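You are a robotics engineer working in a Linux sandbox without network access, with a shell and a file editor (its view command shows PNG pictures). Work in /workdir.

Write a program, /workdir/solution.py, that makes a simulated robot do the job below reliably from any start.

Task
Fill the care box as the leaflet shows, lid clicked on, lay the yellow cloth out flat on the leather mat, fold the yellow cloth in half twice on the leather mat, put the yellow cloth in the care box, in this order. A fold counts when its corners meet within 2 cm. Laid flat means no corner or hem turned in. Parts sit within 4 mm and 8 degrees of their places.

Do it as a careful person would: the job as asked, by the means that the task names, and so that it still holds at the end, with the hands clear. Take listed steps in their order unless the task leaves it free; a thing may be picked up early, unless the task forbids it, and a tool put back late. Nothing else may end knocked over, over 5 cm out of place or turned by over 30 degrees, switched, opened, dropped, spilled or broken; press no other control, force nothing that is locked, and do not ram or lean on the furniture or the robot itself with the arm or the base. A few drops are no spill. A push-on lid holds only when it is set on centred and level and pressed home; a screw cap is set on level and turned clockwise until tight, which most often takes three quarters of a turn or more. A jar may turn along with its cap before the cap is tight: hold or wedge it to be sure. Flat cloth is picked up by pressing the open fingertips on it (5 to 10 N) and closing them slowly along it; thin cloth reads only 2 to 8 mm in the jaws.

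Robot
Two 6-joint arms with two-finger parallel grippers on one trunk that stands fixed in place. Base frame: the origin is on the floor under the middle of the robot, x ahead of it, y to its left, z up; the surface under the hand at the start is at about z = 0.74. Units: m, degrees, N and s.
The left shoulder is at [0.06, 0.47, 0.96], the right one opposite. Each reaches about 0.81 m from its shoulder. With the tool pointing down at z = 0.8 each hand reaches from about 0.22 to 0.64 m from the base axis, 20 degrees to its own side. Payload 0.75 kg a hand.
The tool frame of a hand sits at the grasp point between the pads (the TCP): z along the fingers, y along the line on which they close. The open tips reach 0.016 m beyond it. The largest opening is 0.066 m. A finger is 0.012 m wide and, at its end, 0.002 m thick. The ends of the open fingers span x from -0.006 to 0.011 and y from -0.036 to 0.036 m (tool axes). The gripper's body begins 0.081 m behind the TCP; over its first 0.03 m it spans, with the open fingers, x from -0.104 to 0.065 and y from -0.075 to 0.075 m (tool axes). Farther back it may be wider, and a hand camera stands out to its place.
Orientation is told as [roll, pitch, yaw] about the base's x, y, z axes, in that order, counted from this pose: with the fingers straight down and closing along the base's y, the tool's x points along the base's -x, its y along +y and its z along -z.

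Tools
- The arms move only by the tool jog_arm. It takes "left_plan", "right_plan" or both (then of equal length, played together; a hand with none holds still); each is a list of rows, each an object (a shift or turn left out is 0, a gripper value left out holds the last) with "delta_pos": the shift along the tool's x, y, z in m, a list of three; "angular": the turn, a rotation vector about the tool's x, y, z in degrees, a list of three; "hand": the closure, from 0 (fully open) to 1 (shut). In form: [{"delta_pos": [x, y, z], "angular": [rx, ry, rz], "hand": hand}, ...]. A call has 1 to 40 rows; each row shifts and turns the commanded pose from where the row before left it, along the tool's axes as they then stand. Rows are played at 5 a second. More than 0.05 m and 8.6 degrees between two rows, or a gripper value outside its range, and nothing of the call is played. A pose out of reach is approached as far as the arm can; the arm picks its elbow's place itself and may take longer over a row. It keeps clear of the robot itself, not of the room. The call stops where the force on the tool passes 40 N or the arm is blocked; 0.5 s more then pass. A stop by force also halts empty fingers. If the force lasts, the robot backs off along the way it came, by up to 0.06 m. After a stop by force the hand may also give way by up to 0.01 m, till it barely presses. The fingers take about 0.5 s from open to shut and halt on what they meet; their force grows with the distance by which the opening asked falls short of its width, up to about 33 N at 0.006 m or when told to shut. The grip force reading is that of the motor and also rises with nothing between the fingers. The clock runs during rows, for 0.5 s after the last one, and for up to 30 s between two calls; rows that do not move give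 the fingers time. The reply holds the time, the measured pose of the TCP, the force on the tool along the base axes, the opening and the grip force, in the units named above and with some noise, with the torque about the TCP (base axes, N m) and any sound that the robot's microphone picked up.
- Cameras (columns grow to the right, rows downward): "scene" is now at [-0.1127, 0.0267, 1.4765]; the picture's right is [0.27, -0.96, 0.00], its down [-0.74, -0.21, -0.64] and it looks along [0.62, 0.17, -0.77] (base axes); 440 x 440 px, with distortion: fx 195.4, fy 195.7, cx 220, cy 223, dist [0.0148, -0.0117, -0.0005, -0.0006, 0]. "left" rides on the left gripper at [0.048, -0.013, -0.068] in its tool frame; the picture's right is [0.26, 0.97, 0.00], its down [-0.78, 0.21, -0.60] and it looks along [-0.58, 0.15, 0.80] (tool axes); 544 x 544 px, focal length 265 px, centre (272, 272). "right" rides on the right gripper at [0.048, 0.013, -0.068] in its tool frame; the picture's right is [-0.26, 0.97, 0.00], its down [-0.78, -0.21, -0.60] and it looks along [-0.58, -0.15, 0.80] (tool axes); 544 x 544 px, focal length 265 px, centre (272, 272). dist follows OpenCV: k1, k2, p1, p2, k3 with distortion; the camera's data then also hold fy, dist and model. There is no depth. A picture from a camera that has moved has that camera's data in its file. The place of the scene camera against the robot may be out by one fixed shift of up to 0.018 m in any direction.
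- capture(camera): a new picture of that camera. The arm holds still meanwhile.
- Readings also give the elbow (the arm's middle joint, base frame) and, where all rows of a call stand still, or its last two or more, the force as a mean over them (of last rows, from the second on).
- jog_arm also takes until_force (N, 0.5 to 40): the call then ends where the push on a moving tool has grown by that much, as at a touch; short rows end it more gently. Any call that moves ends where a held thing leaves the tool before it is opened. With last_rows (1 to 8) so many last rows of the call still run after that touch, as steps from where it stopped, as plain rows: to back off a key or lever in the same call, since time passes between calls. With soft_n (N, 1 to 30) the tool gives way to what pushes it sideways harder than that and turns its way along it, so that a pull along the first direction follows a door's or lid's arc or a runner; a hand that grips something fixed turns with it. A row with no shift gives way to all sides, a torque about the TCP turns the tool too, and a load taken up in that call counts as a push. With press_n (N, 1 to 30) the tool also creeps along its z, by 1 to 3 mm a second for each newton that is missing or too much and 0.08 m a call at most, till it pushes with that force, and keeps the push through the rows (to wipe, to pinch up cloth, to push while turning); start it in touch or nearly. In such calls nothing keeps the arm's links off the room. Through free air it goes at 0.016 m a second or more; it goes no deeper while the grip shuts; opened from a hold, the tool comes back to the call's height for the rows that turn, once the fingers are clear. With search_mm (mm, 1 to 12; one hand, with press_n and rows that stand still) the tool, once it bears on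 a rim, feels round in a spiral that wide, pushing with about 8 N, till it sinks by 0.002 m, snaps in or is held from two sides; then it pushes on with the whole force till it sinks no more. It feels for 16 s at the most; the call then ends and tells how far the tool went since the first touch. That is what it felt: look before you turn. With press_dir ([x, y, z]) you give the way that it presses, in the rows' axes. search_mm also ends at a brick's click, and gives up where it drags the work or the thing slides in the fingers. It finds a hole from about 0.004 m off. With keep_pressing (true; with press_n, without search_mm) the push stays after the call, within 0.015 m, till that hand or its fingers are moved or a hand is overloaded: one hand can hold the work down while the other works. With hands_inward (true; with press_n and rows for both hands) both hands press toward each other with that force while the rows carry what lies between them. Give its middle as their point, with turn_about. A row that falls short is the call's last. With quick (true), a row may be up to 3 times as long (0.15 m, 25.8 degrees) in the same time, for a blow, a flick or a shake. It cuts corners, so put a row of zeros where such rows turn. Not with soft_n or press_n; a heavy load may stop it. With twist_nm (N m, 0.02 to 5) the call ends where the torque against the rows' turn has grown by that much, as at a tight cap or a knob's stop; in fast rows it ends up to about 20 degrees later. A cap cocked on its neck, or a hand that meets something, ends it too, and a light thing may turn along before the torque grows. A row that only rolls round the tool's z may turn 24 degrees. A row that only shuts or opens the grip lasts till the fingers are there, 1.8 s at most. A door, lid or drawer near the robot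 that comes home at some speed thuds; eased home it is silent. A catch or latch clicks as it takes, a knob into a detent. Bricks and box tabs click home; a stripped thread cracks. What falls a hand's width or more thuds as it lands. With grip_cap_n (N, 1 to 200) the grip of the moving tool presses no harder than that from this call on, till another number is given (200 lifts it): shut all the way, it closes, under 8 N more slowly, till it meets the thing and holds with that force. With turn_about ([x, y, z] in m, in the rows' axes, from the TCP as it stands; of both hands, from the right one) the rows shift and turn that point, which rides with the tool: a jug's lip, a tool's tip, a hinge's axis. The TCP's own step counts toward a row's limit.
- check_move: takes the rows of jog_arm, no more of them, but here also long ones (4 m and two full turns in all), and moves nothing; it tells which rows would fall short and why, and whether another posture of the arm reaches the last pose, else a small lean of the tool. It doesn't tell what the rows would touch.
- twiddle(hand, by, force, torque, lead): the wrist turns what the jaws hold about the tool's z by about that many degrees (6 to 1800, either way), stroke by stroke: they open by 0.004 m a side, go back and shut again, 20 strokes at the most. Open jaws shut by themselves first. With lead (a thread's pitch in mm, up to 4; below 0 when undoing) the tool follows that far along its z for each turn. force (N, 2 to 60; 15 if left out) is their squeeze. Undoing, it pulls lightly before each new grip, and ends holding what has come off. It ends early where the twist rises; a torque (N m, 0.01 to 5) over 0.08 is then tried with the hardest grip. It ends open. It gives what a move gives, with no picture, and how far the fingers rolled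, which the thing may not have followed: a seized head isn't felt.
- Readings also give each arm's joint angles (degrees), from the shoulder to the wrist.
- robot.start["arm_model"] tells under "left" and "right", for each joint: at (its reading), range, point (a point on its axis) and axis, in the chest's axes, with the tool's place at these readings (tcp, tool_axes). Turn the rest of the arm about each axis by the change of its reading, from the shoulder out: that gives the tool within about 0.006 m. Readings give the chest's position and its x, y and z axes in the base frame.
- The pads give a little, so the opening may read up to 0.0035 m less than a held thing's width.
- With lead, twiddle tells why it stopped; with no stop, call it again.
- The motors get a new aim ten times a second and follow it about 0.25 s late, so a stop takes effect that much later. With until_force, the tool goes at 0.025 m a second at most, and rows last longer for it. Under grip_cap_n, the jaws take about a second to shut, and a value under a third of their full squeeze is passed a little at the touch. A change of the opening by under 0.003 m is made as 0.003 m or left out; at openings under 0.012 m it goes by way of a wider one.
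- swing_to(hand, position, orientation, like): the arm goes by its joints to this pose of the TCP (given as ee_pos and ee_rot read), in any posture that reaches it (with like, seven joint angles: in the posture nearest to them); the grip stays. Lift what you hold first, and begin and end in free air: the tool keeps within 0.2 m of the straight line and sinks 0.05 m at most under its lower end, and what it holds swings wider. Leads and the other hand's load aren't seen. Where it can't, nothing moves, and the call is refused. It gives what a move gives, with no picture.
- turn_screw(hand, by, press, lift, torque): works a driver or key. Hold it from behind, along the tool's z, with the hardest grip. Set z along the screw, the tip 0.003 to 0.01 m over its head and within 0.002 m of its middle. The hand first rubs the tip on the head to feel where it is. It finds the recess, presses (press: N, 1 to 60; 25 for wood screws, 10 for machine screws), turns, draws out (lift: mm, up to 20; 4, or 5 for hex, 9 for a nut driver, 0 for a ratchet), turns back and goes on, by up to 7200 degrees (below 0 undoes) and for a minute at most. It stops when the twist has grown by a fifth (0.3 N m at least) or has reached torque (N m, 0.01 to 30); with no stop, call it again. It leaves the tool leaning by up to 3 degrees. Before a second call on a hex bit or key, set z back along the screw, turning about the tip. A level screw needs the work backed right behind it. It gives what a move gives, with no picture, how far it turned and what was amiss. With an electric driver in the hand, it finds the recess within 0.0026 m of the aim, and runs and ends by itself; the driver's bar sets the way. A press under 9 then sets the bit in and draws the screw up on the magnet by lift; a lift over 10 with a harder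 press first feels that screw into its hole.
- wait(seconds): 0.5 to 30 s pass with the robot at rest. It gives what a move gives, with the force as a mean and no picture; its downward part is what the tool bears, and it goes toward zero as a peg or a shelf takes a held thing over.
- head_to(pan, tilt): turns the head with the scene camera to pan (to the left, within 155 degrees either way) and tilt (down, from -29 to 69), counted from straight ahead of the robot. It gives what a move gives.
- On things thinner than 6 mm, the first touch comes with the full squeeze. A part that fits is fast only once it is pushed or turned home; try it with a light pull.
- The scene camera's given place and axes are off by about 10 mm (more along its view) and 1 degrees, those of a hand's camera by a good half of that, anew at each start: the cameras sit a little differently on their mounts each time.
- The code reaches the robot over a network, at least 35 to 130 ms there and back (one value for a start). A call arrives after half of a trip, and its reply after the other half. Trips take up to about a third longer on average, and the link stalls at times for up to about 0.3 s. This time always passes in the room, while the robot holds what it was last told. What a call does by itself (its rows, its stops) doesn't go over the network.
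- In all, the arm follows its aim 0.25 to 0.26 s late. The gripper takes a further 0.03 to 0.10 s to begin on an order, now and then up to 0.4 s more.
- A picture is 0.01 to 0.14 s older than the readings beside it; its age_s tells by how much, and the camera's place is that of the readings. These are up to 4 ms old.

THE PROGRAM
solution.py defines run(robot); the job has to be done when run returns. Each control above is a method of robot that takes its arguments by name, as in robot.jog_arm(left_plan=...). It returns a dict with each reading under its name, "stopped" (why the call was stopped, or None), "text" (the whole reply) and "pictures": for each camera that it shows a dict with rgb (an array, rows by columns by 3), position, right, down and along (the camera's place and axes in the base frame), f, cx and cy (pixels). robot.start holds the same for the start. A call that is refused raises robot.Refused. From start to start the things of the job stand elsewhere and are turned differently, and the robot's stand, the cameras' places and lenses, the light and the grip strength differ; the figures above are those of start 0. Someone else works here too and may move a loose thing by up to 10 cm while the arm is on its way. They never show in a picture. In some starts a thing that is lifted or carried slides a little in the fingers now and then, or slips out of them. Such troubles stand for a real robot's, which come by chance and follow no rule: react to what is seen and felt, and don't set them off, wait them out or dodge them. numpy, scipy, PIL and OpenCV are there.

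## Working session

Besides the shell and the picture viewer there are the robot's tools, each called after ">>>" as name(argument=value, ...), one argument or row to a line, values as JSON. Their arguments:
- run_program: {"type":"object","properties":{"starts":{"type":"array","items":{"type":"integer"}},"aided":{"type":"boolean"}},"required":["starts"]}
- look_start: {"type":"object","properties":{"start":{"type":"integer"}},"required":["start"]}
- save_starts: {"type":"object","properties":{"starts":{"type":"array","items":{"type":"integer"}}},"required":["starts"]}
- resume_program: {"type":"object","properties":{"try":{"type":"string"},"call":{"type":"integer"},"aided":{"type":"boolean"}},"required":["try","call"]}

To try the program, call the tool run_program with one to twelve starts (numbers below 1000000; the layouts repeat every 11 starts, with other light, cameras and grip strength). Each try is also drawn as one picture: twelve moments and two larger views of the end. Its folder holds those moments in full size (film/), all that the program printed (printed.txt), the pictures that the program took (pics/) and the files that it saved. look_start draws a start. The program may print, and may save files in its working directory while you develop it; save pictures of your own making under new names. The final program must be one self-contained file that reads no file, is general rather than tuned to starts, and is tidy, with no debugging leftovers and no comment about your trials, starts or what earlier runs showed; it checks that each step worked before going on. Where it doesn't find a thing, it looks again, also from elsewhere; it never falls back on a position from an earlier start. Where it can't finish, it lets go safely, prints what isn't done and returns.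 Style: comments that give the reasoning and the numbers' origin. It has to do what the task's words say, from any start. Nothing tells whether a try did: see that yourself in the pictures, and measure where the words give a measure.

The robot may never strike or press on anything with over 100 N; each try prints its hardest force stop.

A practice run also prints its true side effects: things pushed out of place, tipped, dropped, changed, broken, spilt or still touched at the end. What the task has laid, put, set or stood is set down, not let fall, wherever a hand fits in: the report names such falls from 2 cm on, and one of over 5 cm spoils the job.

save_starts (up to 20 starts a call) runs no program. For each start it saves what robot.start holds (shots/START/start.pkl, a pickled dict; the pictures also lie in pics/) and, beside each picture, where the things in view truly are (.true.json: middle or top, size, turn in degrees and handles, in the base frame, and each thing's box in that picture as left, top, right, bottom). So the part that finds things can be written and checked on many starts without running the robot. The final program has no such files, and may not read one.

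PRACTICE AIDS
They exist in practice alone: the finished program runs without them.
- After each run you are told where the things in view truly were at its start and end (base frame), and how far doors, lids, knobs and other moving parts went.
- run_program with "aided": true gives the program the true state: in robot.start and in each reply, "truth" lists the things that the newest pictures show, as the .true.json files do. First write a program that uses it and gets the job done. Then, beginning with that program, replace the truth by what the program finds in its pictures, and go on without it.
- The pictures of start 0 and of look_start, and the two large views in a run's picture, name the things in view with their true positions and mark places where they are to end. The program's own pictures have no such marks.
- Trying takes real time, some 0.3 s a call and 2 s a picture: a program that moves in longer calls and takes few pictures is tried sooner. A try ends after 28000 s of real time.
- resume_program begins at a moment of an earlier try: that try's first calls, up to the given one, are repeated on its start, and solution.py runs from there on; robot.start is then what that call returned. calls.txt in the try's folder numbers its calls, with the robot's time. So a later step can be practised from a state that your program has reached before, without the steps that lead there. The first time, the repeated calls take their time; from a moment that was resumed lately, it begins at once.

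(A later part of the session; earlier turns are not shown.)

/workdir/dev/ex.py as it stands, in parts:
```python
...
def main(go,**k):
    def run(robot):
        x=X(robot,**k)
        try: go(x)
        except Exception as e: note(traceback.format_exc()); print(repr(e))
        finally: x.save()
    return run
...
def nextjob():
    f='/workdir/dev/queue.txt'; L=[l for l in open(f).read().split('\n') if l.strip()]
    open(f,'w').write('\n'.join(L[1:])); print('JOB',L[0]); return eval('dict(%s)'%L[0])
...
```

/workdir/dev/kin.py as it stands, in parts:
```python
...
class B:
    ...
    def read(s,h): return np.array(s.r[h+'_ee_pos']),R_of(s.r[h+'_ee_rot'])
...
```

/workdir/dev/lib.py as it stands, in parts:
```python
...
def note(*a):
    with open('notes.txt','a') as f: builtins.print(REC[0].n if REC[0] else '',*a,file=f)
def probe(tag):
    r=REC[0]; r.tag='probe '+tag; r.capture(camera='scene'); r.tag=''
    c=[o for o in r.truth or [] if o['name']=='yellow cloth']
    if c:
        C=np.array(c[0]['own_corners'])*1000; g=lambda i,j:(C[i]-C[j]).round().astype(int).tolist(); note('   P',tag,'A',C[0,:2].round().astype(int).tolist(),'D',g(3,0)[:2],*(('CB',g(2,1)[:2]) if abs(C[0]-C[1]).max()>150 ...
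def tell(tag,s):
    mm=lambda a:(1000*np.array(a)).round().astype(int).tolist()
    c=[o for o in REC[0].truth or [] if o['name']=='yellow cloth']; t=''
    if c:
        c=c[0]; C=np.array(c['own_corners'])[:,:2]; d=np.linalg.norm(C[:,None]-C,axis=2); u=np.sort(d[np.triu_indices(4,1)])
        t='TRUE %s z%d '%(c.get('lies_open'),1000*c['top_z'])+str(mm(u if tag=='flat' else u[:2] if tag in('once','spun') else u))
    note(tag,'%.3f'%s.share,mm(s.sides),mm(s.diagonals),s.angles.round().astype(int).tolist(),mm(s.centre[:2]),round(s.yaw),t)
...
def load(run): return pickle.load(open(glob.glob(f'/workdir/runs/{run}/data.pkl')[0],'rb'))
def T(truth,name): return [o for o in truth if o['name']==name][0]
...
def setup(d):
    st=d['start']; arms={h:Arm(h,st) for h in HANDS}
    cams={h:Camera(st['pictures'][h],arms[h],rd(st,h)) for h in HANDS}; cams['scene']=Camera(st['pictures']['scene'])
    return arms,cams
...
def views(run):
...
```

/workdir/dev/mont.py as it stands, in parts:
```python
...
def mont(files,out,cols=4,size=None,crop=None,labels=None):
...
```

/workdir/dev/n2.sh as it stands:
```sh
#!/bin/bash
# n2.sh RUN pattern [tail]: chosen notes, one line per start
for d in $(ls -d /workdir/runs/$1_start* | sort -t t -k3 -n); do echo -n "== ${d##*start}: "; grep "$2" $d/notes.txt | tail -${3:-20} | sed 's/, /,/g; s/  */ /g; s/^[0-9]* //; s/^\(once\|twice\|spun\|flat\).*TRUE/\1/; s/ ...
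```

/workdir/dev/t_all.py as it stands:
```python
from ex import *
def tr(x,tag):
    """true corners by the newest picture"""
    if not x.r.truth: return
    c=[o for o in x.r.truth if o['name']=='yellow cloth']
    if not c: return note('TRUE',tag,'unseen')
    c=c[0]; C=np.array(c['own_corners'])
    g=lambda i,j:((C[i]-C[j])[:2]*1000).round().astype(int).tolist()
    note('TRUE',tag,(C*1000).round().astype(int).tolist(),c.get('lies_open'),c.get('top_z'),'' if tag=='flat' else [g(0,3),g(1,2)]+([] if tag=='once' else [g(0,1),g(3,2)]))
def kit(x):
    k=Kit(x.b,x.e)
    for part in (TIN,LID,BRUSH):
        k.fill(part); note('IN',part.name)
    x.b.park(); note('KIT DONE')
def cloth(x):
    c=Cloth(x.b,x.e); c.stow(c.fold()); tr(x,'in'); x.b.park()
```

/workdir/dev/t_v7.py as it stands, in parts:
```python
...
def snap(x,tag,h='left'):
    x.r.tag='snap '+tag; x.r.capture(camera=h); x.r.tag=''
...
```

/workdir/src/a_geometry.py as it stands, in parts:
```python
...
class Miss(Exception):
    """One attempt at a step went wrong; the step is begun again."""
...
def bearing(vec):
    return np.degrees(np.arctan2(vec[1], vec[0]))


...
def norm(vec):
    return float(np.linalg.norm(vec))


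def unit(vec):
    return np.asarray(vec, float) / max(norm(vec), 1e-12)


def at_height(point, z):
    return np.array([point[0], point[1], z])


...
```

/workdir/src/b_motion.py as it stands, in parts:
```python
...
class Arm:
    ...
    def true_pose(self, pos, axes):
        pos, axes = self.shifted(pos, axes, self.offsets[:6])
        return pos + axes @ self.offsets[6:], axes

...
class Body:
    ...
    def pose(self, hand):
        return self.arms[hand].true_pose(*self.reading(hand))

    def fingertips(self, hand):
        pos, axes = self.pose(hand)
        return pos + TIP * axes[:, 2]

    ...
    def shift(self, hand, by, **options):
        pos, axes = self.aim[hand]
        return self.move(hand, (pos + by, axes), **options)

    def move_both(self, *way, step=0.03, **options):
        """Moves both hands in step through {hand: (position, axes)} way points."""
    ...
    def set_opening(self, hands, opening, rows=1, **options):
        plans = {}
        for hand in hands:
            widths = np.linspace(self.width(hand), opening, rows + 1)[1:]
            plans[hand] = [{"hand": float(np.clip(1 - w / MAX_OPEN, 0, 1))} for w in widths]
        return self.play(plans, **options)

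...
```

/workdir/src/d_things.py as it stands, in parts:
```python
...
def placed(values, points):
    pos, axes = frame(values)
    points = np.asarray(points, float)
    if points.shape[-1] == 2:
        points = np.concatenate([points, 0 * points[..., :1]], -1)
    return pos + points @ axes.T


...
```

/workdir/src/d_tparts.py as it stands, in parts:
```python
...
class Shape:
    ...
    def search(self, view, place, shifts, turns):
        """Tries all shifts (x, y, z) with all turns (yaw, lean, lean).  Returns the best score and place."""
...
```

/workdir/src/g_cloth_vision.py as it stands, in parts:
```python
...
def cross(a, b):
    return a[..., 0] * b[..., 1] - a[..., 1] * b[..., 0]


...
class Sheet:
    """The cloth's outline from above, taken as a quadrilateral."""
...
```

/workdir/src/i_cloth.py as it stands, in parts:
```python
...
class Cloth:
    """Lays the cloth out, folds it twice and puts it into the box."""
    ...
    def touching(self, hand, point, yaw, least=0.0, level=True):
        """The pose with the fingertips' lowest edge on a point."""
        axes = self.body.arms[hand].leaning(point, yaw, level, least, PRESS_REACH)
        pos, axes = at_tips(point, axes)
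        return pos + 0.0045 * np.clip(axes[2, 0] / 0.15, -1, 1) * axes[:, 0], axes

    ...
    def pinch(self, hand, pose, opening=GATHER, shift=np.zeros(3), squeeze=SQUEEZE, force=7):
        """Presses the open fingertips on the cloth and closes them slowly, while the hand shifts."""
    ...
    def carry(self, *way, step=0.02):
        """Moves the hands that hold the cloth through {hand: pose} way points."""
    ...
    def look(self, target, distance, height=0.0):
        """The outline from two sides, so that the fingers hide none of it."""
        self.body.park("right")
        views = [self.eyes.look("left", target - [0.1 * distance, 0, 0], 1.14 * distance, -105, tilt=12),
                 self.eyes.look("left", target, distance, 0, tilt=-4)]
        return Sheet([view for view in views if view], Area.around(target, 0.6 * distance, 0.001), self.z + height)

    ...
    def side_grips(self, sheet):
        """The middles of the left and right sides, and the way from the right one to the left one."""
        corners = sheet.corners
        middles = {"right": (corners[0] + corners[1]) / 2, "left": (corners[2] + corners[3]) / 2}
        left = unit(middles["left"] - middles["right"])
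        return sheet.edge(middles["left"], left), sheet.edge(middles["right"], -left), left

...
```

```bash
cd /workdir; cat dev/ex.py; cat dev/t_v3.py | head -40; cat dev/k2.py; cat dev/sq.py; cat dev/mont.py; ls runs | tail -30; cat shots/0/pics/*scene*.true.json 2>/dev/null | python3 -c "
import sys,json
d=json.load(sys.stdin)
for o in (d if isinstance(d,list) else d.get('things',[])):
    if 'cloth' in o.get('name',''): print(o)
"
```

```text
"""dev harness: Body+Eyes with logging, and state kept for resume_program"""
import sys; sys.path.insert(0,'/workdir/dev')
from lib import *
import lib,os,re,traceback
START=int(re.search(r'start(\d+)',os.getcwd()).group(1)) if 'start' in os.getcwd() else -1
class Rec:
    def __init__(s,robot): s.r=robot; s.start=robot.start; s.Refused=robot.Refused; s.pics=[]; s.state=robot.start; s.truth=None; s.tag=''; s.n=0; s.last={}
    def capture(s,camera):
        r=s.r.capture(camera=camera); s.n+=1; pic=r['pictures'][camera]; pic['cam']=camera; pic['tag']=s.tag or ' '.join(f.name for f in traceback.extract_stack()[-5:-2] if f.name not in('go','run','shoot'))[-22:]; pic['n']=s.n
        pic['state']={k:v for k,v in s.state.items() if k not in('pictures','truth','text')}
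        pic['truth']=s.truth=r.get('truth'); s.pics.append(pic); return r
    def __getattr__(s,k):
        f=getattr(s.r,k)
        def g(**a):
            s.n+=1; s.state=f(**a)
            if s.state.get('stopped') and 'until_force' not in a and 'search_mm' not in a: note('STOP',s.n,s.state['stopped'].split(';')[0][8:90])
            odd=[l for l in s.state.get('text','').split('\n') if l and not l.startswith(('left','right','chest','head','time','heard','stopped','stops so far'))and 'stops so far' not in l]
            if odd and not s.state.get('stopped'): note('TEXT',odd,[k for k in s.state if not k.startswith(('left','right','chest','head','t','pic','stopped'))])
            if s.state.get('heard'): note('HEARD',s.n,s.state['heard'])
            return s.state
        return g
def calstate(e): return dict(off={h:e.body.arms[h].offsets for h in HANDS},cams={n:(c.error,c.grey,getattr(c,'mount',None)) for n,c in e.cameras.items()},fingers={n:c.fingers for n,c in e.cameras.items()},mat=e.mat,box=e.box)
def restore(c,arms,cams):
    for h in HANDS: arms[h].offsets=c['off'][h]
    for n,(a,b,m) in c['cams'].items(): cams[n].error=a; cams[n].grey=b; cams[n].mount=m
    for n,f in c.get('fingers',{}).items(): cams[n].fingers=f
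class LBody(Body):
    def play(s,plans,**o):
        before={h:s.reading(h) for h in plans}; cmd={h:s.command[h] for h in plans}
        r=Body.play(s,plans,**o)
        s.__dict__.setdefault('log',[]).extend(dict(h=h,n=s.robot.n,cmd=cmd[h],before=before[h],read=s.reading(h),o=o,stop=r,rows=len(plans[h])) for h in plans)
        return r
    def settle(s,*hands,**k):
        n=s.robot.n; m0=[s.aim[h][0]-s.pose(h)[0] for h in hands]; Body.settle(s,*hands,**k)
        s.__dict__.setdefault('slog',[]).extend((h,s.robot.n-n,m,s.aim[h][0]-s.pose(h)[0],k) for h,m in zip(hands,m0))
class X:
    def __init__(s,robot,survey=False):
        s0=pickle.load(open('/workdir/shots/0/start.pkl','rb'))
        if len(robot.start.get('pictures',{}))<3:
            st=dict(robot.start)
            if 'left_ee_pos' not in st: st=dict(robot.wait(seconds=0.5))
            st['arm_model']=s0['arm_model']; st['pictures']=s0['pictures']; robot.start=st
        s.r=REC[0]=Rec(robot); lib.print=note; s.b=LBody(s.r); s.e=Eyes(s.b); f=f'/workdir/dev/cal/{START}.pkl'
        if os.path.exists(f) and not survey:
            c=pickle.load(open(f,'rb')); restore(c,s.b.arms,s.e.cameras); s.e.mat=c['mat']; s.e.box=c['box']
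            for h in HANDS: s.b.resync(h)
            s.b.park() if robot.start['time']==0 else 0
            if robot.start['time']==0: s.b.state=s.r.head_to(pan=12,tilt=53)
        else:
            s.e.survey(); pickle.dump(calstate(s.e),open(f,"wb"))
    def cap(s,cam,tag=''):
        s.r.tag=tag; v=View(s.r.capture(camera=cam)['pictures'][cam],s.e.cameras[cam]); s.r.tag=''; return v
    def T(s,name): return T(s.r.truth,name)
    def cloth(s,tag=''):
        s.cap('scene',tag); c=s.T('yellow cloth'); C=np.array(c['own_corners'])
        print(s.r.n,tag,'cloth',(C*1000).round().astype(int).tolist(),c.get('lies_open'),c.get('top_z'),{k:v for k,v in c.items() if k not in('own_corners','lies_open','top_z','name','corners','box','centre')} or '')
        s.off=s.e.mat[:3]-np.array([0.455,0.195+0.05*(START%11==8),0.742]); return C+s.off[:C.shape[1]]
    def st(s,h,tag=''):
        S=s.b.state; print(s.r.n,tag,h,'t',S['time'],'tip',s.b.fingertips(h),'F',S[h+'_wrist_force'],'w',S[h+'_width'],S[h+'_finger_force'],{k:v for k,v in S.items() if not k.startswith(('left','right','chest','head','t','pic','stopped'))} or '')
    def save(s): pickle.dump({'pics':s.r.pics,'start':s.r.start,'cal':calstate(s.e),'log':s.b.__dict__.get('log'),'slog':s.b.__dict__.get('slog')},open('data.pkl','wb'))
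    def P(s,h,tip,yaw,least=0,R=None,level=False):
        tip=np.array(tip,float); R=s.b.arms[h].leaning(tip,yaw,level,least) if R is None else R; return tip-TIP*R[:,2],R
def main(go,**k):
    def run(robot):
        x=X(robot,**k)
        try: go(x)
        except Exception as e: note(traceback.format_exc()); print(repr(e))
        finally: x.save()
    return run
def pinch(x,h,p,yaw,w=0.036,zt=0.741,press=6,n=6,cap=False,R=None,least=0,roll=0,sweep=0,soft=None,tag='',gcap=200,wend=0.0):
    b=x.b; A=b.arms[h]; A.REACH=0.575; pos,R=x.P(h,at_height(p,zt),yaw,R=R,level=True,least=least); del A.REACH
    R=R@rot([np.radians(roll-sweep),0,0]); cx=0.004-0.0045*np.clip(R[2,0]/0.15,-1,1); pos=at_height(p,zt)-TIP*R[:,2]-cx*R[:,0]
    b.travel(h,pos+0.03*UP,R,opening=w); b.move(h,(pos+0.012*UP,R),step=0.02); b.settle(h,within=0.001,tries=3)
    b.move(h,(pos+0.001*UP,R),step=0.01)
    o=dict(press_n=press,press_dir=(R.T@-UP).tolist())
    if soft: o['soft_n']=soft
    b.play({h:[{}]*5},**o)
    a=b.pose(h)[1]; t0=b.fingertips(h)+cx*a[:,0]; F=b.state[h+'_wrist_force'][2]
    if cap==True: x.cap(h,'pressed')
    o.pop('soft_n',0); w0=b.width(h)
    rows=[{'hand':float(1-(wend+(w0-wend)*(1-k/n))/MAX_OPEN)} for k in range(1,n+1)]; o['grip_cap_n']=gcap
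    if sweep:
        for r in rows[:n*2//3]: r['angular']=[2*sweep/(n*2//3),0,0]
        o['turn_about']=[0,0,TIP]
    if b.play({h:rows},**o): b.play({h:[rows[-1],{}]},**o)
    a2=b.pose(h)[1]
    print(x.r.n,tag,h[0],'tilt %.0f roll %.1f>%.1f'%(attitude_parts(R)[1],-np.degrees(a[2,1]),-np.degrees(a2[2,1])),(1000*(t0-at_height(p,zt))).round().astype(int),'F',F,'W',b.width(h),b.state[h+'_finger_force'])
    if cap: x.cap(h,tag or 'closed')
    return 0.0007<b.width(h)<0.025
def tipdir(x,view,c,z=0.742,r=0.03):
    """dev: direction in which the corner at c points, from the cloth mask"""
    a=np.arange(0,360,3.); P=at_height(c,z)+r*np.stack([heading(t) for t in a]); m=sample(view.mask('cloth'),view.project(P))
    v=(m[:,None]*np.stack([heading(t) for t in a])).sum(0); return bearing(-v),m.mean()*360
def pickyaw(x,h,p,d):
    out=x.b.arms[h].outward(p); return min((d+180,d),key=lambda y:abs(wrap(y-out))-(40 if y==d+180 else 0))
def release(x,hands,w=0.03,up=0.05):
    b=x.b; b.set_opening(hands,w,3)
    b.play({h:b.rows(h,b.line(h,b.aim[h],(b.aim[h][0]+up*UP,b.aim[h][1]),0.015)) for h in hands})

def getcorner(x,h,c,dist=0.22):
    v=x.e.look(h,at_height(c,0.742),dist); cs=seen_corners(v,Area.around(c,0.12,0.0007),0.742)
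    k=min(cs,key=lambda k:norm((k.tip-at_height(c,0.742))[:2])); print('corner',k.tip,[round(bearing(a)) for a in k.hems],np.round(k.lengths,3)); return k
def hempinch(x,h,k,i,w=0.05,along=None,inn=0.012,**o):
    p=k.tip+(along or w/2+0.009)*k.hems[i]+inn*k.hems[1-i]; yaw=bearing(k.hems[i])+90; out=x.b.arms[h].outward(p)
    yaw=out+wrap(yaw-out,180); return pinch(x,h,p,yaw,w=w,**o)
def two(x,xx,z,yc,d,yl=0,yr=0): return {'left':x.P('left',[xx,yc+d/2,z],yl),'right':x.P('right',[xx,yc-d/2,z],yr)}

def mk(C,i):
    """corner object from true corners"""
    t=at_height(C[i],0.743); return Corner(t,[unit(at_height(C[(i+d)%4]-C[i],0)) for d in(1,-1)],[.3,.3])
def top(x,tag,c=(0.41,0.19),dist=0.42):
    x.b.park('right'); x.r.tag=tag; v=x.e.look('left',at_height(c,0.74),dist,yaw=0,tilt=-8); x.r.tag=''; return v
def slide(x,h,p0,p1,zt=0.744,press=4,w=0.0,yaw=None,tag=''):
    b=x.b; A=b.arms[h]; A.REACH=0.57; p0=at_height(p0,zt); p1=at_height(p1,zt)
    yaw=A.outward(p0) if yaw is None else yaw
    far=max((p0,p1),key=lambda p:norm((p-A.shoulder)[:2])); R=A.leaning(far,yaw,w>0); del A.REACH
    cx=0.004-0.0045*np.clip(R[2,0]/0.15,-1,1); pos=p0-TIP*R[:,2]-cx*R[:,0]
    b.travel(h,pos+0.03*UP,R,opening=w); b.move(h,(pos+0.008*UP,R),step=0.02); b.settle(h,within=0.002,tries=2); b.move(h,(pos+0.001*UP,R),step=0.01)
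    o=dict(press_n=press,press_dir=(R.T@-UP).tolist()); n=int(np.ceil(norm(p1-p0)/0.006))
    b.play({h:[{}]*3+[{'delta_pos':(R.T@(p1-p0)/n).tolist()}]*n},**o)
    t=b.fingertips(h)+cx*R[:,0]; print(x.r.n,tag,'slide miss',(1000*(t-p1)).round(),b.state[h+'_wrist_force'])
    b.shift(h,0.03*UP,step=0.015)
def nextjob():
    f='/workdir/dev/queue.txt'; L=[l for l in open(f).read().split('\n') if l.strip()]
    open(f,'w').write('\n'.join(L[1:])); print('JOB',L[0]); return eval('dict(%s)'%L[0])
def laydown(x,hands,v,theta,L=0.135,end=0.012,drag=0.0,log=True,top=0.165,back=0,th0=0):
    """hands hold a crest; lift, then lay down moving along v"""
    b=x.b; p0={h:(b.fingertips(h),b.pose(h)[1]) for h in hands}; ax=np.cross(UP,v)
    def at(d,z,th=0):
        g={}
        for h in hands:
            R=rot(np.radians(th)*ax)@p0[h][1]; g[h]=(p0[h][0]+(d-back*(z!=top or d!=0))*v+z*UP-TIP*R[:,2],R)
        return g
    def go(*way,step):
        if len(hands)==2: b.move_both(*way,step=step)
        else: b.move(hands[0],*[w[hands[0]] for w in way],step=step)
    go(at(0,top),step=0.015)
    if log: x.cloth('up')
    go(at(1e-6,top-0.005,th0),*[at(0.01+(L+drag-0.01)*t,L+(end-L)*t,th0+(theta-th0)*t) for t in np.linspace(0,1,6)],step=0.012)
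    print('lag',[((b.aim[h][0]-b.pose(h)[0])*1000).round().tolist() for h in hands],[b.width(h) for h in hands])
    if log: x.cloth('down')
def letgo(x,hands,w=0.02,back=0.04):
    b=x.b; b.set_opening(hands,w,3)
    b.play({h:b.rows(h,b.line(h,b.aim[h],(b.aim[h][0]-back*b.aim[h][1][:,2],b.aim[h][1]),0.012)) for h in hands})
def gaps(C,pairs): print('gaps',[((C[i]-C[j])[:2]*1000).round().astype(int).tolist() for i,j in pairs])
def scoop(x,h,p,d,lean=45,w=0.025,run=0.035,before=0.012,press=5,zt=0.742,flip=False,cap=True,close=True,step=0.004,spin=0,tag=''):
    """lower finger slides on the mat along d, starting `before` ahead of edge point p"""
    b=x.b; d=unit(at_height(d,0)); out=b.arms[h].outward(p); yaw=out+wrap(bearing(d)+90-out,180)+180*flip
    R=attitude(yaw+spin,lean,bearing(d)); s=-np.sign(R[2,1])
    off=np.array([0.004,s*(w/2+0.002),TIP]); pos=at_height(p,zt)-before*d-R@off
    b.travel(h,pos+0.02*UP,R,opening=w); b.move(h,(pos+0.008*UP,R),step=0.02); b.settle(h,within=0.002,tries=2); b.move(h,(pos+0.001*UP,R),step=0.01)
    o=dict(press_n=press,press_dir=(R.T@-UP).tolist()); n=int(np.ceil(run/step))
    b.play({h:[{}]*3+[{'delta_pos':(R.T@d*run/n).tolist()}]*n},**o)
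    a,A=b.pose(h); print('scoop',tag,((a+A@off-at_height(p,zt))*1000).round(),b.state[h+'_wrist_force'])
    if cap: x.cap(h,tag)
    if not close: return
    n=4; b.play({h:[{'hand':float(1-w*(1-k/n)/MAX_OPEN),'delta_pos':[0,s*w/2/n*0.9,0]} for k in range(1,n+1)]+[{}]}); print('W',b.width(h)); b.resync(h)

def quiet(x):
    x.cap('scene','q'); return np.array(x.T('yellow cloth')['own_corners'])+x.e.mat[:3]-np.array([0.455,0.195+0.05*(START%11==8),0.742])
def edgegrip(x,h,p,d,w=0.044,gap=0.004,pin=0.0,press=8,zt=0.743,roll=1.5,gcap=5,n=6,flip=False,lean=0,cap=True,tag=''):
    """outer finger on the mat `gap` outside edge point p, inner finger on the cloth; d points inward"""
    b=x.b; A=b.arms[h]; d=unit(at_height(d,0)); out=A.outward(p); yaw=out+wrap(bearing(d)+90-out,180)+180*flip
    c=at_height(p,zt)+(w/2-gap)*d; A.REACH=0.575; R=A.leaning(c,yaw,True,lean); del A.REACH
    R=rot(np.radians(-roll)*np.cross(UP,d))@R; cx=0.004-0.0045*np.clip(R[2,0]/0.15,-1,1); pos=c-TIP*R[:,2]-cx*R[:,0]
    b.travel(h,pos+0.03*UP,R,opening=w); b.move(h,(pos+0.012*UP,R),step=0.02); b.settle(h,within=0.001,tries=3); b.move(h,(pos+0.001*UP,R),step=0.01)
    o=dict(press_n=press,press_dir=(R.T@-UP).tolist()); b.play({h:[{}]*5},**o); t0=b.fingertips(h)+cx*R[:,0]
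    if cap: x.cap(h,'pressed')
    w0=b.width(h); rows=[{'hand':float(1-w0*(1-k/n)/MAX_OPEN),'delta_pos':(R.T@d*pin*w/2/n).tolist()} for k in range(1,n+1)]; o['grip_cap_n']=gcap
    if b.play({h:rows+[{}]},**o): b.play({h:[{'hand':1.0},{}]},**o)
    print(x.r.n,tag,h[0],'tilt %.0f'%attitude_parts(R)[1],(1000*(t0-c)).round(),'moved',(1000*(b.fingertips(h)+cx*R[:,0]-t0)@d).round(),'W',b.width(h),b.state[h+'_finger_force'])
    if cap: x.cap(h,'closed')
    return 0.0007<b.width(h)<0.025
def carry(x,h,p1,R1,height,n=10,step=0.015):
    b=x.b; p0,R0=b.fingertips(h),b.pose(h)[1]; way=[]; rv=rot_vec(R1@R0.T)
    for t in np.linspace(0,1,n+1)[1:]:
        R=rot(rv*t)@R0; p=p0+(p1-p0)*(1-np.cos(np.pi*t))/2+height*np.sin(np.pi*t)*UP; way.append((p-TIP*R[:,2],R))
    return way
def spin(x,h,c0,c1,yaw0,by,w=0.066,press=4,zt=0.75):
    b=x.b; R=attitude(yaw0); pos=at_height(c0,zt)+TIP*UP-0.004*R[:,0]
    b.travel(h,pos+0.03*UP,R,opening=w); b.move(h,(pos+0.008*UP,R),step=0.02); b.settle(h,within=0.002,tries=2); b.move(h,(pos,R),step=0.01)
    n=int(np.ceil(max(abs(by)/6,norm(np.subtract(c1,c0)[:2])/0.006))); rows=[{}]*3; d=at_height(np.subtract(c1,c0),0)/n
    for k in range(n): rows.append({'delta_pos':(attitude(yaw0+by*k/n).T@d).tolist(),'angular':[0,0,-by/n]})
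    b.play({h:rows},press_n=press); print('spin',b.fingertips(h),np.round(attitude_parts(b.pose(h)[1])),b.state[h+'_wrist_force'])
    b.shift(h,0.04*UP,step=0.015)
from t_all import *
def snap(x,tag,cams=('left',)):
    for h in cams:
        x.r.tag='snap '+tag; x.r.capture(camera=h); x.r.tag=''
    c=[o for o in x.r.truth or [] if o['name']=='yellow cloth']
    if c:
        C=np.array(c[0]['own_corners'])*1000; g=lambda i,j:(C[i]-C[j]).round().astype(int).tolist(); note('   P',tag,'DA',g(3,0),'BA',g(1,0),'CA',g(2,0),'top',round(1000*c[0]['top_z']))
def wipe(x,c,corner,left,ahead,inside=0.035,opening=0.045,h=0.007):
    b=c.body; yaw=bearing(-left)
    p=at_height(corner,c.z+h)-inside*ahead
    c.come_down('left',at_tips(p-0.065*left,attitude(yaw)),opening,within=0.002)
    b.move('left',at_tips(p-0.005*left,attitude(yaw)),at_tips(p+0.01*left+0.02*UP,attitude(yaw)),step=0.01)
    b.shift('left',0.03*UP); b.set_opening(['left'],MAX_OPEN)
def fold2(x,c,sheet,a,short,leans,ts,opening=0.05,H=0.09):
    body, left, ahead = c.body, sheet.left, sheet.ahead
    end = sheet.edge(sheet.corners[1] - a * ahead, -left)
    if not c.plough(end, left, 0.0035, opening): raise Miss("the cloth's end was not gripped")
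    snap(x,'shut')
    start, axes = body.fingertips("left"), body.pose("left")[1]
    goal = sheet.edge(sheet.corners[2] - (a-short) * ahead, left) - (opening-0.01) * left + 0.016 * UP
    def at(tips,lean):
        turned = rot(-np.radians(lean) * ahead) @ axes
        return {"left": (tips - TIP * turned[:, 2], turned)}
    arc=lambda t: at(start + (goal - start) * (1 - np.cos(np.pi * t)) / 2 + H * np.sin(np.pi * t) * UP, np.interp(t, ts, leans))
    last=0
    for t in (0.4,0.7,1.0):
        c.carry(*map(arc,np.arange(last+0.05,t+0.01,0.05)),step=0.015); last=t
        if t==1: body.settle("left", within=0.002, tries=2)
        snap(x,str(t))
    if leans[-1]<49: c.carry(at(goal,49))
    c.unhand("left", left); snap(x,'free',['scene'])
    wipe(x,c,sheet.corners[2],left,ahead); snap(x,'wiped',['scene'])
    sheet = c.look(sheet.centre + 0.07 * left, 0.28, 0.004); tell("twice", sheet)
def go(x):
    c=Cloth(x.b,x.e); i=START if START<11 else 11
    Kit(x.b,x.e).place_box()
    s=c.lay_out(True,1); s=c.fold_once(s)
    J=dict(leans=(0,(67,45)[i%2],0,0),ts=(0,0.45,0.6,1),a=(0.07,0.055)[i//2%2],short=0.008); note(J)
    fold2(x,c,s,**J)
import sys,re; sys.path.insert(0,'/workdir/dev')
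from lib import *
ims=[];lab=[]
for r in [q for a in sys.argv[1].split(',') for q in sorted(glob.glob(f'/workdir/runs/{a}_*'))]:
    n=r.split('/')[-1]; d=load(n); tags=[p['tag'] for p in d['pics']]
    if 'snap shut' not in tags: continue
    C=lambda t:np.array(T(d['pics'][tags.index(t)]['truth'],'yellow cloth')['own_corners'])*1000
    a,b=C('probe spun'),C('snap shut'); left=unit(np.cross(UP,a[1]-a[0]+a[2]-a[3]))
    w=re.findall(r'pinch left.*\n(?:.*STOP.*\n)?.*width ([\d.]+)',open(r+'/notes.txt').read())[-1]
    up=C('probe up') if 'probe up' in tags else a*0
    print(n,'ledge %.0f'%((a[2]+a[3]-a[0]-a[1])@left/2),'AB %.0f DC %.0f'%(norm(b[0]-b[1])-norm(a[0]-a[1]),norm(b[2]-b[3])-norm(a[2]-a[3])),'w',w,'up DA %.0f CB %.0f'%(norm(up[3]-up[0]),norm(up[2]-up[1])))
    ims.append(cv2.resize(np.ascontiguousarray(d['pics'][tags.index('snap shut')]['rgb'][130:290,220:380,::-1]),(240,240),interpolation=cv2.INTER_CUBIC)); lab.append(n.replace('start','')+' '+w)
mont(ims,'/workdir/dev/m.png',cols=6,size=(240,240),labels=lab)
"""stages of the tent: sq.py RUN,RUN"""
import sys; sys.path.insert(0,'/workdir/dev')
from lib import *
ims=[];lab=[];N=260
for r in [q for a in sys.argv[1].split(',') for q in sorted(glob.glob(f'/workdir/runs/{a}'+('' if '_' in a else '_*')))]:
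    r=r.split('/')[-1]; d,V=views(r); s=int(r.split('start')[1]); dy=0.05*(s%11==8); tags=[p['tag'] for p in d['pics']]
    if 'probe end' not in tags: continue
    def top(i,box):
        v=V(i); A=Area((box[0],box[1]+dy),(box[0]+box[2],box[1]+box[2]+dy),box[2]/N); return cv2.resize(np.clip(v.flatten(v.rgb,A,0.745),0,255).astype(np.uint8)[::-1,::-1,::-1].copy(),(N,N))
    def scene(t):
        i=tags.index(t); c=V(i).project(np.array([[0.43,0.13+dy,0.8]]))[0].astype(int); return cv2.resize(np.ascontiguousarray(d['pics'][i]['rgb'][c[1]-50:c[1]+50,c[0]-50:c[0]+50,::-1]),(N,N),interpolation=cv2.INTER_CUBIC)
    row=[top(tags.index('probe spun')-1,(0.25,-0.05,0.36)),cv2.resize(np.ascontiguousarray(d['pics'][tags.index('snap shut')]['rgb'][...,::-1]),(N,N),interpolation=cv2.INTER_AREA),scene('probe up'),scene('probe down'),top(tags.index('probe end')-1,(0.3,0.0,0.24))]
    if len(sys.argv)>2: row=[row[k] for k in eval(sys.argv[2])]
    ims+=row; lab+=[r.replace('start','')]+['']*(len(row)-1)
mont(ims,'/workdir/dev/m.png',cols=int(sys.argv[3]) if len(sys.argv)>3 else 5,size=(N,N),labels=lab)
import sys, cv2, numpy as np
def mont(files,out,cols=4,size=None,crop=None,labels=None):
    ims=[]
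    for i,f in enumerate(files):
        im=cv2.imread(f) if isinstance(f,str) else f
        if crop: im=im[crop[1]:crop[3],crop[0]:crop[2]]
        if size: im=cv2.resize(im,size,interpolation=cv2.INTER_CUBIC if size[0]>im.shape[1] else cv2.INTER_AREA)
        im=im.copy()
        if labels: cv2.putText(im,str(labels[i]),(3,14),0,0.5,(0,255,0),1)
        ims.append(im)
    while len(ims)%cols: ims.append(np.zeros_like(ims[0]))
    cv2.imwrite(out,np.vstack([np.hstack(ims[i:i+cols]) for i in range(0,len(ims),cols)]))
115_start1
115_start10
115_start2
115_start3
115_start4
115_start5
115_start7
115_start9
116_start3
117_start0
117_start1
117_start10
117_start15
117_start2
117_start3
117_start4
117_start5
117_start6
117_start7
117_start8
117_start9
118_start9
119_start9
120_start4
121_start9
122_start4
123_start9
124_start4
125_start4
126_start4
{'name': 'yellow cloth', 'centre': [0.389, -0.132, 0.758], 'corners': [[0.358, -0.022, 0.741], [0.422, -0.271, 0.763], [0.49, -0.228, 0.741], [0.369, -0.014, 0.765]], 'top_z': 0.792, 'own_corners': [[0.358, -0.022, 0.741], [0.364, -0.124, 0.741], [0.49, -0.228, 0.741], [0.319, -0.151, 0.741]], 'lies_open': 0.24, 'box': [260, 242, 324, 273]}
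```

```bash
cd /workdir; python3 dev/k2.py 114,115,118,119,120,121,122,123,124 2>&1 | tail -30; for r in 118 119 120 121 122 123 124; do grep -h "^[0-9]* {" runs/${r}_*/notes.txt | head -1; done
```

```text
115_start10 ledge -3 AB -69 DC -69 w 0.0084 up DA 22 CB 27
115_start2 ledge -1 AB -49 DC -38 w 0.011 up DA 57 CB 73
115_start5 ledge 1 AB -46 DC -41 w 0.0101 up DA 44 CB 84
115_start7 ledge 1 AB -56 DC -38 w 0.0027 up DA 16 CB 30
115_start9 ledge -1 AB -45 DC -37 w 0.0095 up DA 11 CB 29
120_start4 ledge -2 AB -52 DC -35 w 0.0023 up DA 10 CB 34
121_start9 ledge -1 AB -51 DC -38 w 0.0031 up DA 7 CB 27
122_start4 ledge -2 AB -33 DC -30 w 0.002 up DA 100 CB 53
123_start9 ledge -1 AB -20 DC -10 w 0.002 up DA 56 CB 55
124_start4 ledge -3 AB 1 DC 5 w 0.002 up DA 65 CB 75
```

View /workdir/dev/m.png

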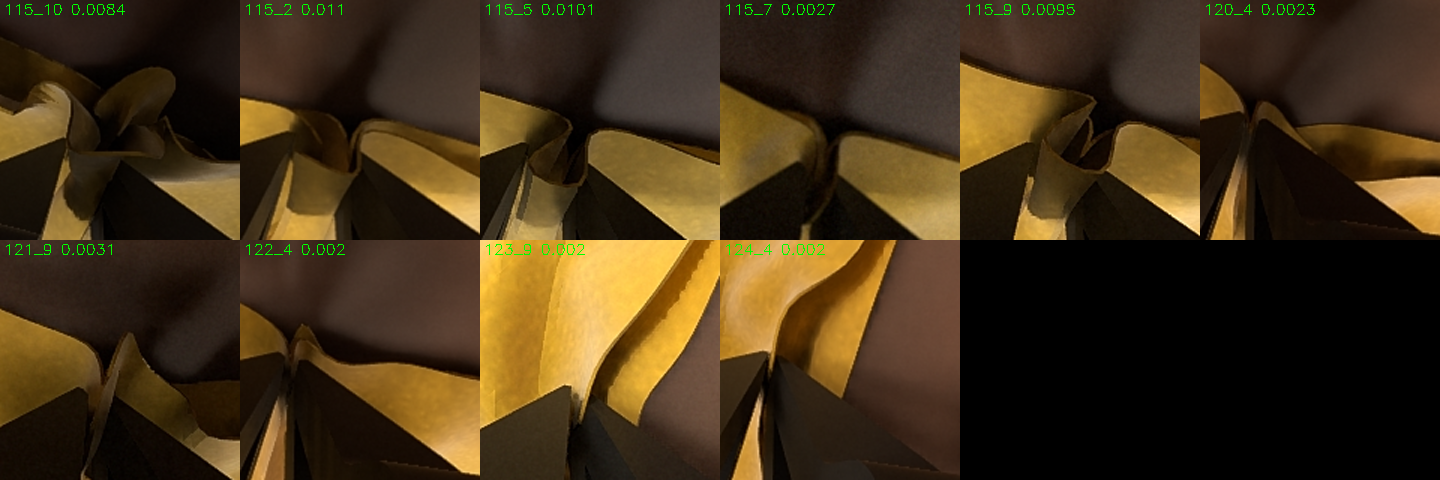

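```bash
cd /workdir; cat > dev/k3.py <<'E'
import sys,re; sys.path.insert(0,'/workdir/dev')
from lib import *
ims=[];lab=[]
for n in sys.argv[1].split(','):
    d=load(n)
    for p in d['pics']:
        if p['tag'].startswith('snap') and re.search(sys.argv[2],p['tag']):
            im=p['rgb'][90:310,190:410,::-1].astype(np.float32)/255
            im=(np.clip(im/np.percentile(im,99.5),0,1)**0.55*255).astype(np.uint8)
            ims.append(cv2.resize(im,(440,440),interpolation=cv2.INTER_CUBIC)); lab.append(n.replace('start','')+p['tag'][4:]+' %.1f'%(1000*p['state'][p['cam']+'_width']))
S=int(sys.argv[4]) if len(sys.argv)>4 else 360
mont(ims,'/workdir/dev/m.png',cols=int(sys.argv[3]),size=(S,S),labels=lab)
E
python3 dev/k3.py 120_start4,121_start9,122_start4,115_start7,125_start4 'shut|0|1' 4
```

```text
(no output)
```

View /workdir/dev/m.png

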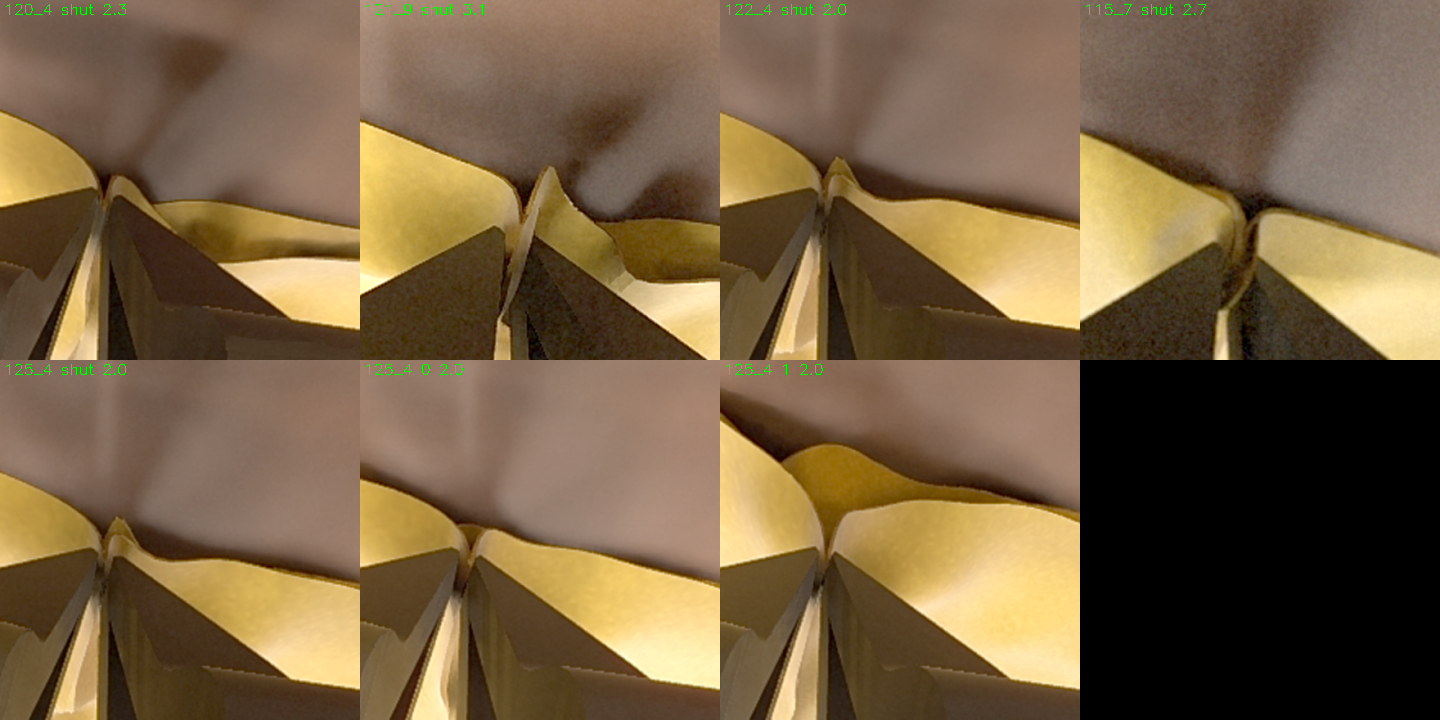

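```bash
cd /workdir; cat dev/f1.py; cat > dev/k4.py <<'E'
import sys,re; sys.path.insert(0,'/workdir/dev')
from lib import *
for r in [q for a in sys.argv[1].split(',') for q in sorted(glob.glob(f'/workdir/runs/{a}_*'))]:
    n=r.split('/')[-1]; d,V=views(n); tags=[p['tag'] for p in d['pics']]; s=int(n.split('start')[1])
    if 'snap shut' not in tags: continue
    arms,_=setup(d); arms['left'].offsets=d['cal']['off']['left']; m=d['cal']['mat']
    C=lambda t:np.array([placed(m,np.array(c)-[0.455,0.195+0.05*(s%11==8),0.742]) for c in T(d['pics'][tags.index(t)]['truth'],'yellow cloth')['own_corners']])*1000
    a=C('probe spun'); u=unit(a[1]-a[0]+a[2]-a[3]); left=unit(np.cross(UP,u))
    n0=d['pics'][tags.index('probe spun')]['n']
    L=[l for l in d['log'] if l['h']=='left' and 'press_n' in l['o'] and l['n']>n0]
    p,R=arms['left'].true_pose(*L[0]['read']); t=1000*(p+TIP*R[:,2])
    w=re.findall(r'pinch left.*\n(?:.*STOP.*\n)?.*width ([\d.]+)',open(r+'/notes.txt').read())[-1]
    up=C('probe up') if 'probe up' in tags else a*0
    print(n,'top %.0f low %.0f inside %.0f roll %.1f'%((t-(a[0]+a[1])/2)@u,(t-(a[2]+a[3])/2)@u,-(t-(a[0]+a[1])/2)@left,np.degrees(R[2,1])),'w',w,'up DA %.0f CB %.0f'%(norm(up[3]-up[0]),norm(up[2]-up[1])))
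E
python3 dev/k4.py 115,120,121,122,123,124
```

```text
"""true pinch places of fold 1 against its result"""
import sys,re; sys.path.insert(0,'/workdir/dev')
from lib import *
out=[]
for r in [q for a in sys.argv[1].split(',') for q in sorted(glob.glob(f'/workdir/runs/{a}_*'))]:
    try: L=open(r+'/notes.txt').read().split('\n')
    except: continue
    on=[k for k,l in enumerate(L) if re.match(r'\d+ once ',l)]
    if not on: continue
    k=on[0]; n1=int(L[k].split()[0]); n0=[int(l.split()[0]) for l in L[:k] if re.match(r'\d+ flat ',l)]
    if not n0: continue
    n0=n0[-1]; name=r.split('/')[-1]; d=load(name); start=int(name.split('start')[1]); m=d['cal']['mat']; arms,_=setup(d)
    for h in HANDS: arms[h].offsets=d['cal']['off'][h]
    def C(n):
        p=[p for p in d['pics'] if p['n']<=n and p['truth'] and any(o['name']=='yellow cloth' for o in p['truth'])][-1]; t=T(p['truth'],'yellow cloth')
        return np.array([placed(m,np.array(c)-[0.455,0.195+0.05*(start%11==8),0.742]) for c in t['own_corners']]),t['top_z']
    F,_=C(n0); O,z=C(n1); ah=unit(F[0]+F[1]-F[2]-F[3]); lf=np.cross(UP,ah); res=[]
    for h,(i,j) in (('left',(0,3)),('right',(1,2))):
        ls=[l for l in d['log'] if l['h']==h and n0<l['n']<n1 and 'press_n' in l['o']]
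        for l in (ls[0],ls[-1]):
            p,A=arms[h].true_pose(*l['read']); q=p+A@PAD-(F[i]+F[j])/2; res+=[q@ah]
        res+=[q@lf]
    g=lambda i,j:[(O[i]-O[j])@ah,(O[i]-O[j])@lf]
    out.append((res[4],name,(1000*np.array(res)).round(1),(1000*np.array(g(3,0)+g(2,1))).round().astype(int),round(1000*z),round(1000*norm(F[1]-F[2]))))
for o in sorted(out,key=lambda o:o[0]): print(o[1].replace('start',''),o[2][:3],o[2][3:],o[3],o[4],o[5])
115_start10 top 21 low 2 inside 16 roll 1.6 w 0.0084 up DA 22 CB 27
115_start2 top 12 low 1 inside 10 roll 0.7 w 0.011 up DA 57 CB 73
115_start5 top 7 low -4 inside 15 roll 0.2 w 0.0101 up DA 44 CB 84
115_start7 top 12 low -0 inside 14 roll 0.6 w 0.0027 up DA 16 CB 30
115_start9 top 13 low 3 inside 16 roll 0.8 w 0.0095 up DA 11 CB 29
120_start4 top 9 low -0 inside 14 roll 0.3 w 0.0023 up DA 10 CB 34
121_start9 top 8 low -1 inside 14 roll 0.7 w 0.0031 up DA 7 CB 27
122_start4 top 9 low -0 inside 16 roll 0.2 w 0.002 up DA 100 CB 53
123_start9 top 10 low 1 inside 9 roll -5.3 w 0.002 up DA 56 CB 55
124_start4 top 9 low -0 inside 11 roll -5.0 w 0.002 up DA 65 CB 75
```

```bash
cd /workdir; python3 dev/f1.py 112,114,115,117 2>&1 | sed 's/  */ /g'; dev/n2.sh 117 ' flat ' 1
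```

```text
115_10 [ -2.2 -0.7 -11.2] [ 4.8 4.2 25. ] [ 2 -20 -10 -18] 767 285
117_10 [ -4. -3.6 -13.6] [ 7.5 6.2 26.5] [ -4 -9 2 -10] 753 286
115_7 [ -2.9 3.9 -10.7] [ 8.7 6.4 24.4] [ -1 -12 0 -13] 756 282
112_15 [ -0.3 2.3 -11.2] [ 8. 6.4 23.3] [ -5 -10 0 -12] 757 285
112_10 [ 0.2 2.2 -12.9] [ 6.4 6.7 24.1] [ 0 -18 -4 -17] 768 285
115_5 [ -0.5 1.1 -10.6] [ 8.2 6.9 28.9] [ -3 -11 3 -12] 752 281
115_2 [ -3.8 -2.7 -10.4] [ 6.5 6.9 25. ] [ -2 -10 0 -12] 757 286
117_1 [ -2.2 2.8 -10.5] [ 7. 7.1 27.5] [-4 7 32 0] 757 285
117_2 [-1.2 0.6 -9.7] [ 6.8 7.4 23. ] [ -3 -8 1 -12] 755 286
117_8 [ -1.5 -1.8 -10.4] [ 8.6 7.7 24.5] [-11 -10 -4 -11] 761 289
112_5 [ 2. 4.5 -13.4] [ 7.1 7.7 22.2] [ -4 -8 4 -10] 754 283
115_1 [-2.9 -3.1 -8.3] [ 7.1 7.7 23. ] [-10 -9 -1 -8] 758 285
112_2 [ -1.4 -1.2 -11.3] [ 6.4 8. 23. ] [ -3 -10 -1 -13] 758 286
112_9 [ 1.2 2.3 -10.5] [ 8.5 8.2 26.9] [ -5 -7 1 -10] 755 283
117_4 [ -0.8 -0.8 -13.1] [ 7.4 8.4 22.5] [ -6 -11 -1 -11] 757 287
117_3 [ -2.2 -1.6 -12. ] [ 9.1 8.7 24. ] [-5 -8 1 -6] 756 285
112_8 [ 1. 2.8 -14.5] [ 9.1 8.7 23.3] [-3 -4 3 -7] 756 283
112_7 [-3.1 -1.9 -9.8] [ 8.2 8.8 21.6] [ 0 -12 -1 -14] 759 283
112_3 [ -1.2 0.5 -11.5] [ 8.8 9.2 26.4] [ -6 -8 3 -10] 757 284
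115_9 [ -0.5 1.8 -10. ] [10.1 9.6 26.9] [ -5 -10 1 -11] 753 282
117_6 [ 0.4 1. -13.4] [ 8.8 9.7 19.8] [-3 0 21 -2] 763 287
112_1 [ 0.3 1.5 -11. ] [ 8.8 10.3 23.3] [-10 -9 -2 -10] 757 285
112_4 [ -2. -2.1 -14.3] [ 9.7 11. 22.7] [ -8 -8 3 -11] 755 285
117_0 [ -2. -2.2 -11.8] [ 9.5 11.1 23.7] [-7 3 29 4] 761 287
117_7 [ -2.1 -1.9 -11.3] [ 9.4 12.8 28.5] [-4 0 30 2] 764 288
== 0: flat 0.97 z748 [287,287,292,294,400,420]|
== 1: flat 0.98 z749 [285,289,291,291,400,417]|
== 2: flat 0.98 z748 [286,287,288,294,398,417]|
== 3: flat 0.96 z750 [285,286,293,294,402,417]|
== 4: flat 0.97 z751 [287,287,291,292,398,420]|
== 5: 
== 6: flat 0.98 z748 [285,287,291,292,400,417]|
== 7: flat 0.98 z748 [288,288,292,292,402,418]|
== 8: flat 0.97 z751 [288,289,290,291,399,420]|
== 9: flat 0.95 z749 [282,283,286,291,390,417]|
== 10: flat 0.97 z748 [286,289,291,291,400,418]|
== 15: 
```

```bash
cd /workdir; python3 - <<'E'
import sys; sys.path.insert(0,'dev')
from lib import *
for n in ['115_start2','115_start5','115_start7','115_start9','115_start10','120_start4','121_start9']:
    d=load(n); p=[p for p in d['pics'] if p['tag']=='probe spun'][0]; C=np.array(T(p['truth'],'yellow cloth')['own_corners'])[:,:2]*1000
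    print(n,p['n'],C.round().astype(int).tolist(), len(open(f'runs/{n}/calls.txt').readlines()), max(q['n'] for q in d['pics']))
E
head -3 runs/120_start4/calls.txt; sed -n '112,128p' runs/120_start4/calls.txt | cut -c1-100
```

```text
115_start2 124 [[335, 271], [586, 126], [597, 119], [342, 265]] 144 143
115_start5 131 [[336, 266], [587, 118], [599, 115], [344, 260]] 151 150
115_start7 135 [[335, 265], [587, 120], [599, 115], [345, 259]] 155 154
115_start9 129 [[340, 272], [582, 112], [592, 107], [346, 264]] 151 150
115_start10 130 [[342, 275], [581, 108], [591, 88], [359, 267]] 151 150
120_start4 20 [[288, 210], [578, 186], [589, 187], [295, 203]] 151 37
121_start9 20 [[288, 210], [577, 182], [588, 184], [296, 205]] 168 52
1 2.0 s jog_arm
2 3.1 s head_to
3 3.1 s capture
112 190.0 s jog_arm
113 190.1 s capture
114 193.9 s jog_arm
115 194.8 s jog_arm
116 195.0 s capture
117 198.8 s jog_arm
118 199.8 s jog_arm
119 199.9 s capture
120 202.3 s jog_arm
121 203.1 s jog_arm
122 203.9 s jog_arm
123 204.9 s jog_arm
124 206.2 s jog_arm
125 210.0 s jog_arm
126 211.2 s jog_arm
127 216.5 s jog_arm
128 217.5 s jog_arm
```

```bash
cd /workdir; cat > dev/t_v9.py <<'E'
from t_v7 import *
def grip2(x,c,s,ops=(0.066,),ins=(0.011,0.014),leans=(22,35),tw=0.0,opr=0.044,force=7,sq=15):
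    b=c.body; L,R,left=c.side_grips(s); ahead=np.cross(left,UP)
    for k,op in enumerate(ops):
        if k: b.set_opening(['left'],0.02,2); b.shift('left',0.025*UP,step=0.012); b.set_opening(['left'],op,grip_cap_n=200)
        ok=c.pinch('left',c.touching('left',L-ins[0]*left+tw*ahead,bearing(-left),leans[0]),op,force=force,squeeze=sq); snap(x,'shut' if k==len(ops)-1 else 'first')
    if not ok: raise Miss('left')
    if not c.pinch('right',c.touching('right',R+ins[1]*left,bearing(left),leans[1]),opr): raise Miss('right')
def tent2(x,c,dl=10,back=0.09,end=0.08,top=0.165,lead=0.0,low=0.016):
    b=c.body; held={h:(b.fingertips(h),b.pose(h)[1]) for h in HANDS}
    left=unit(at_height(held['left'][0]-held['right'][0],0)); near=np.cross(UP,left)
    def both(nearer,height,lean,lead=0.0):
        turn=rot(np.radians(lean)*np.cross(UP,near))
        return {h:(t+nearer*near+(height-(h=='left')*lead)*UP-TIP*turn@A[:,2],turn@A) for h,(t,A) in held.items()}
    c.carry(both(0,0.04,1),step=0.012); snap(x,'4cm')
    c.carry(both(0,top,5,lead),step=0.012); probe('up')
    c.carry(both(-back,top-0.005,dl,lead),*(both((back+end)*t-back,0.15-(0.15-low)*t,dl,lead*(1-t)) for t in np.linspace(0,1,6)),step=0.012); probe('down')
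    b.set_opening(HANDS,0.02,3)
    b.move_both({h:(b.aim[h][0]-0.03*b.aim[h][1][:,2],b.aim[h][1]) for h in HANDS},{h:(b.aim[h][0]+0.07*k*left+0.07*UP,b.aim[h][1]) for h,k in zip(HANDS,(1,-1))},step=0.012)
    b.set_opening(HANDS,MAX_OPEN,grip_cap_n=200)
    s=c.look(c.middle-[0.02,0.06,0],0.28,0.004); tell('twice',s); probe('end')
def go(x):
    c=Cloth(x.b,x.e); Sheet.is_rectangle=lambda *a:True
    J=nextjob(); note(J); s=c.look(at_height([c.middle[0],c.middle[1]-0.06],c.z),0.36,0.001); probe('spun')
    TJ={k:J.pop(k) for k in ('dl','back','end','top','lead','low') if k in J}
    grip2(x,c,s,**J); tent2(x,c,**TJ)
E
cat > solution.py <<'E'
import sys; sys.path.insert(0,'/workdir/dev')
from t_v9 import *
run=main(go)
E
cat > dev/queue.txt <<'E'
ops=(0.066,),lead=0.01
ops=(0.066,),lead=0.01
ops=(0.044,0.066),lead=0.025
ops=(0.044,0.066),lead=0.025
E
```

```text
(no output)
```

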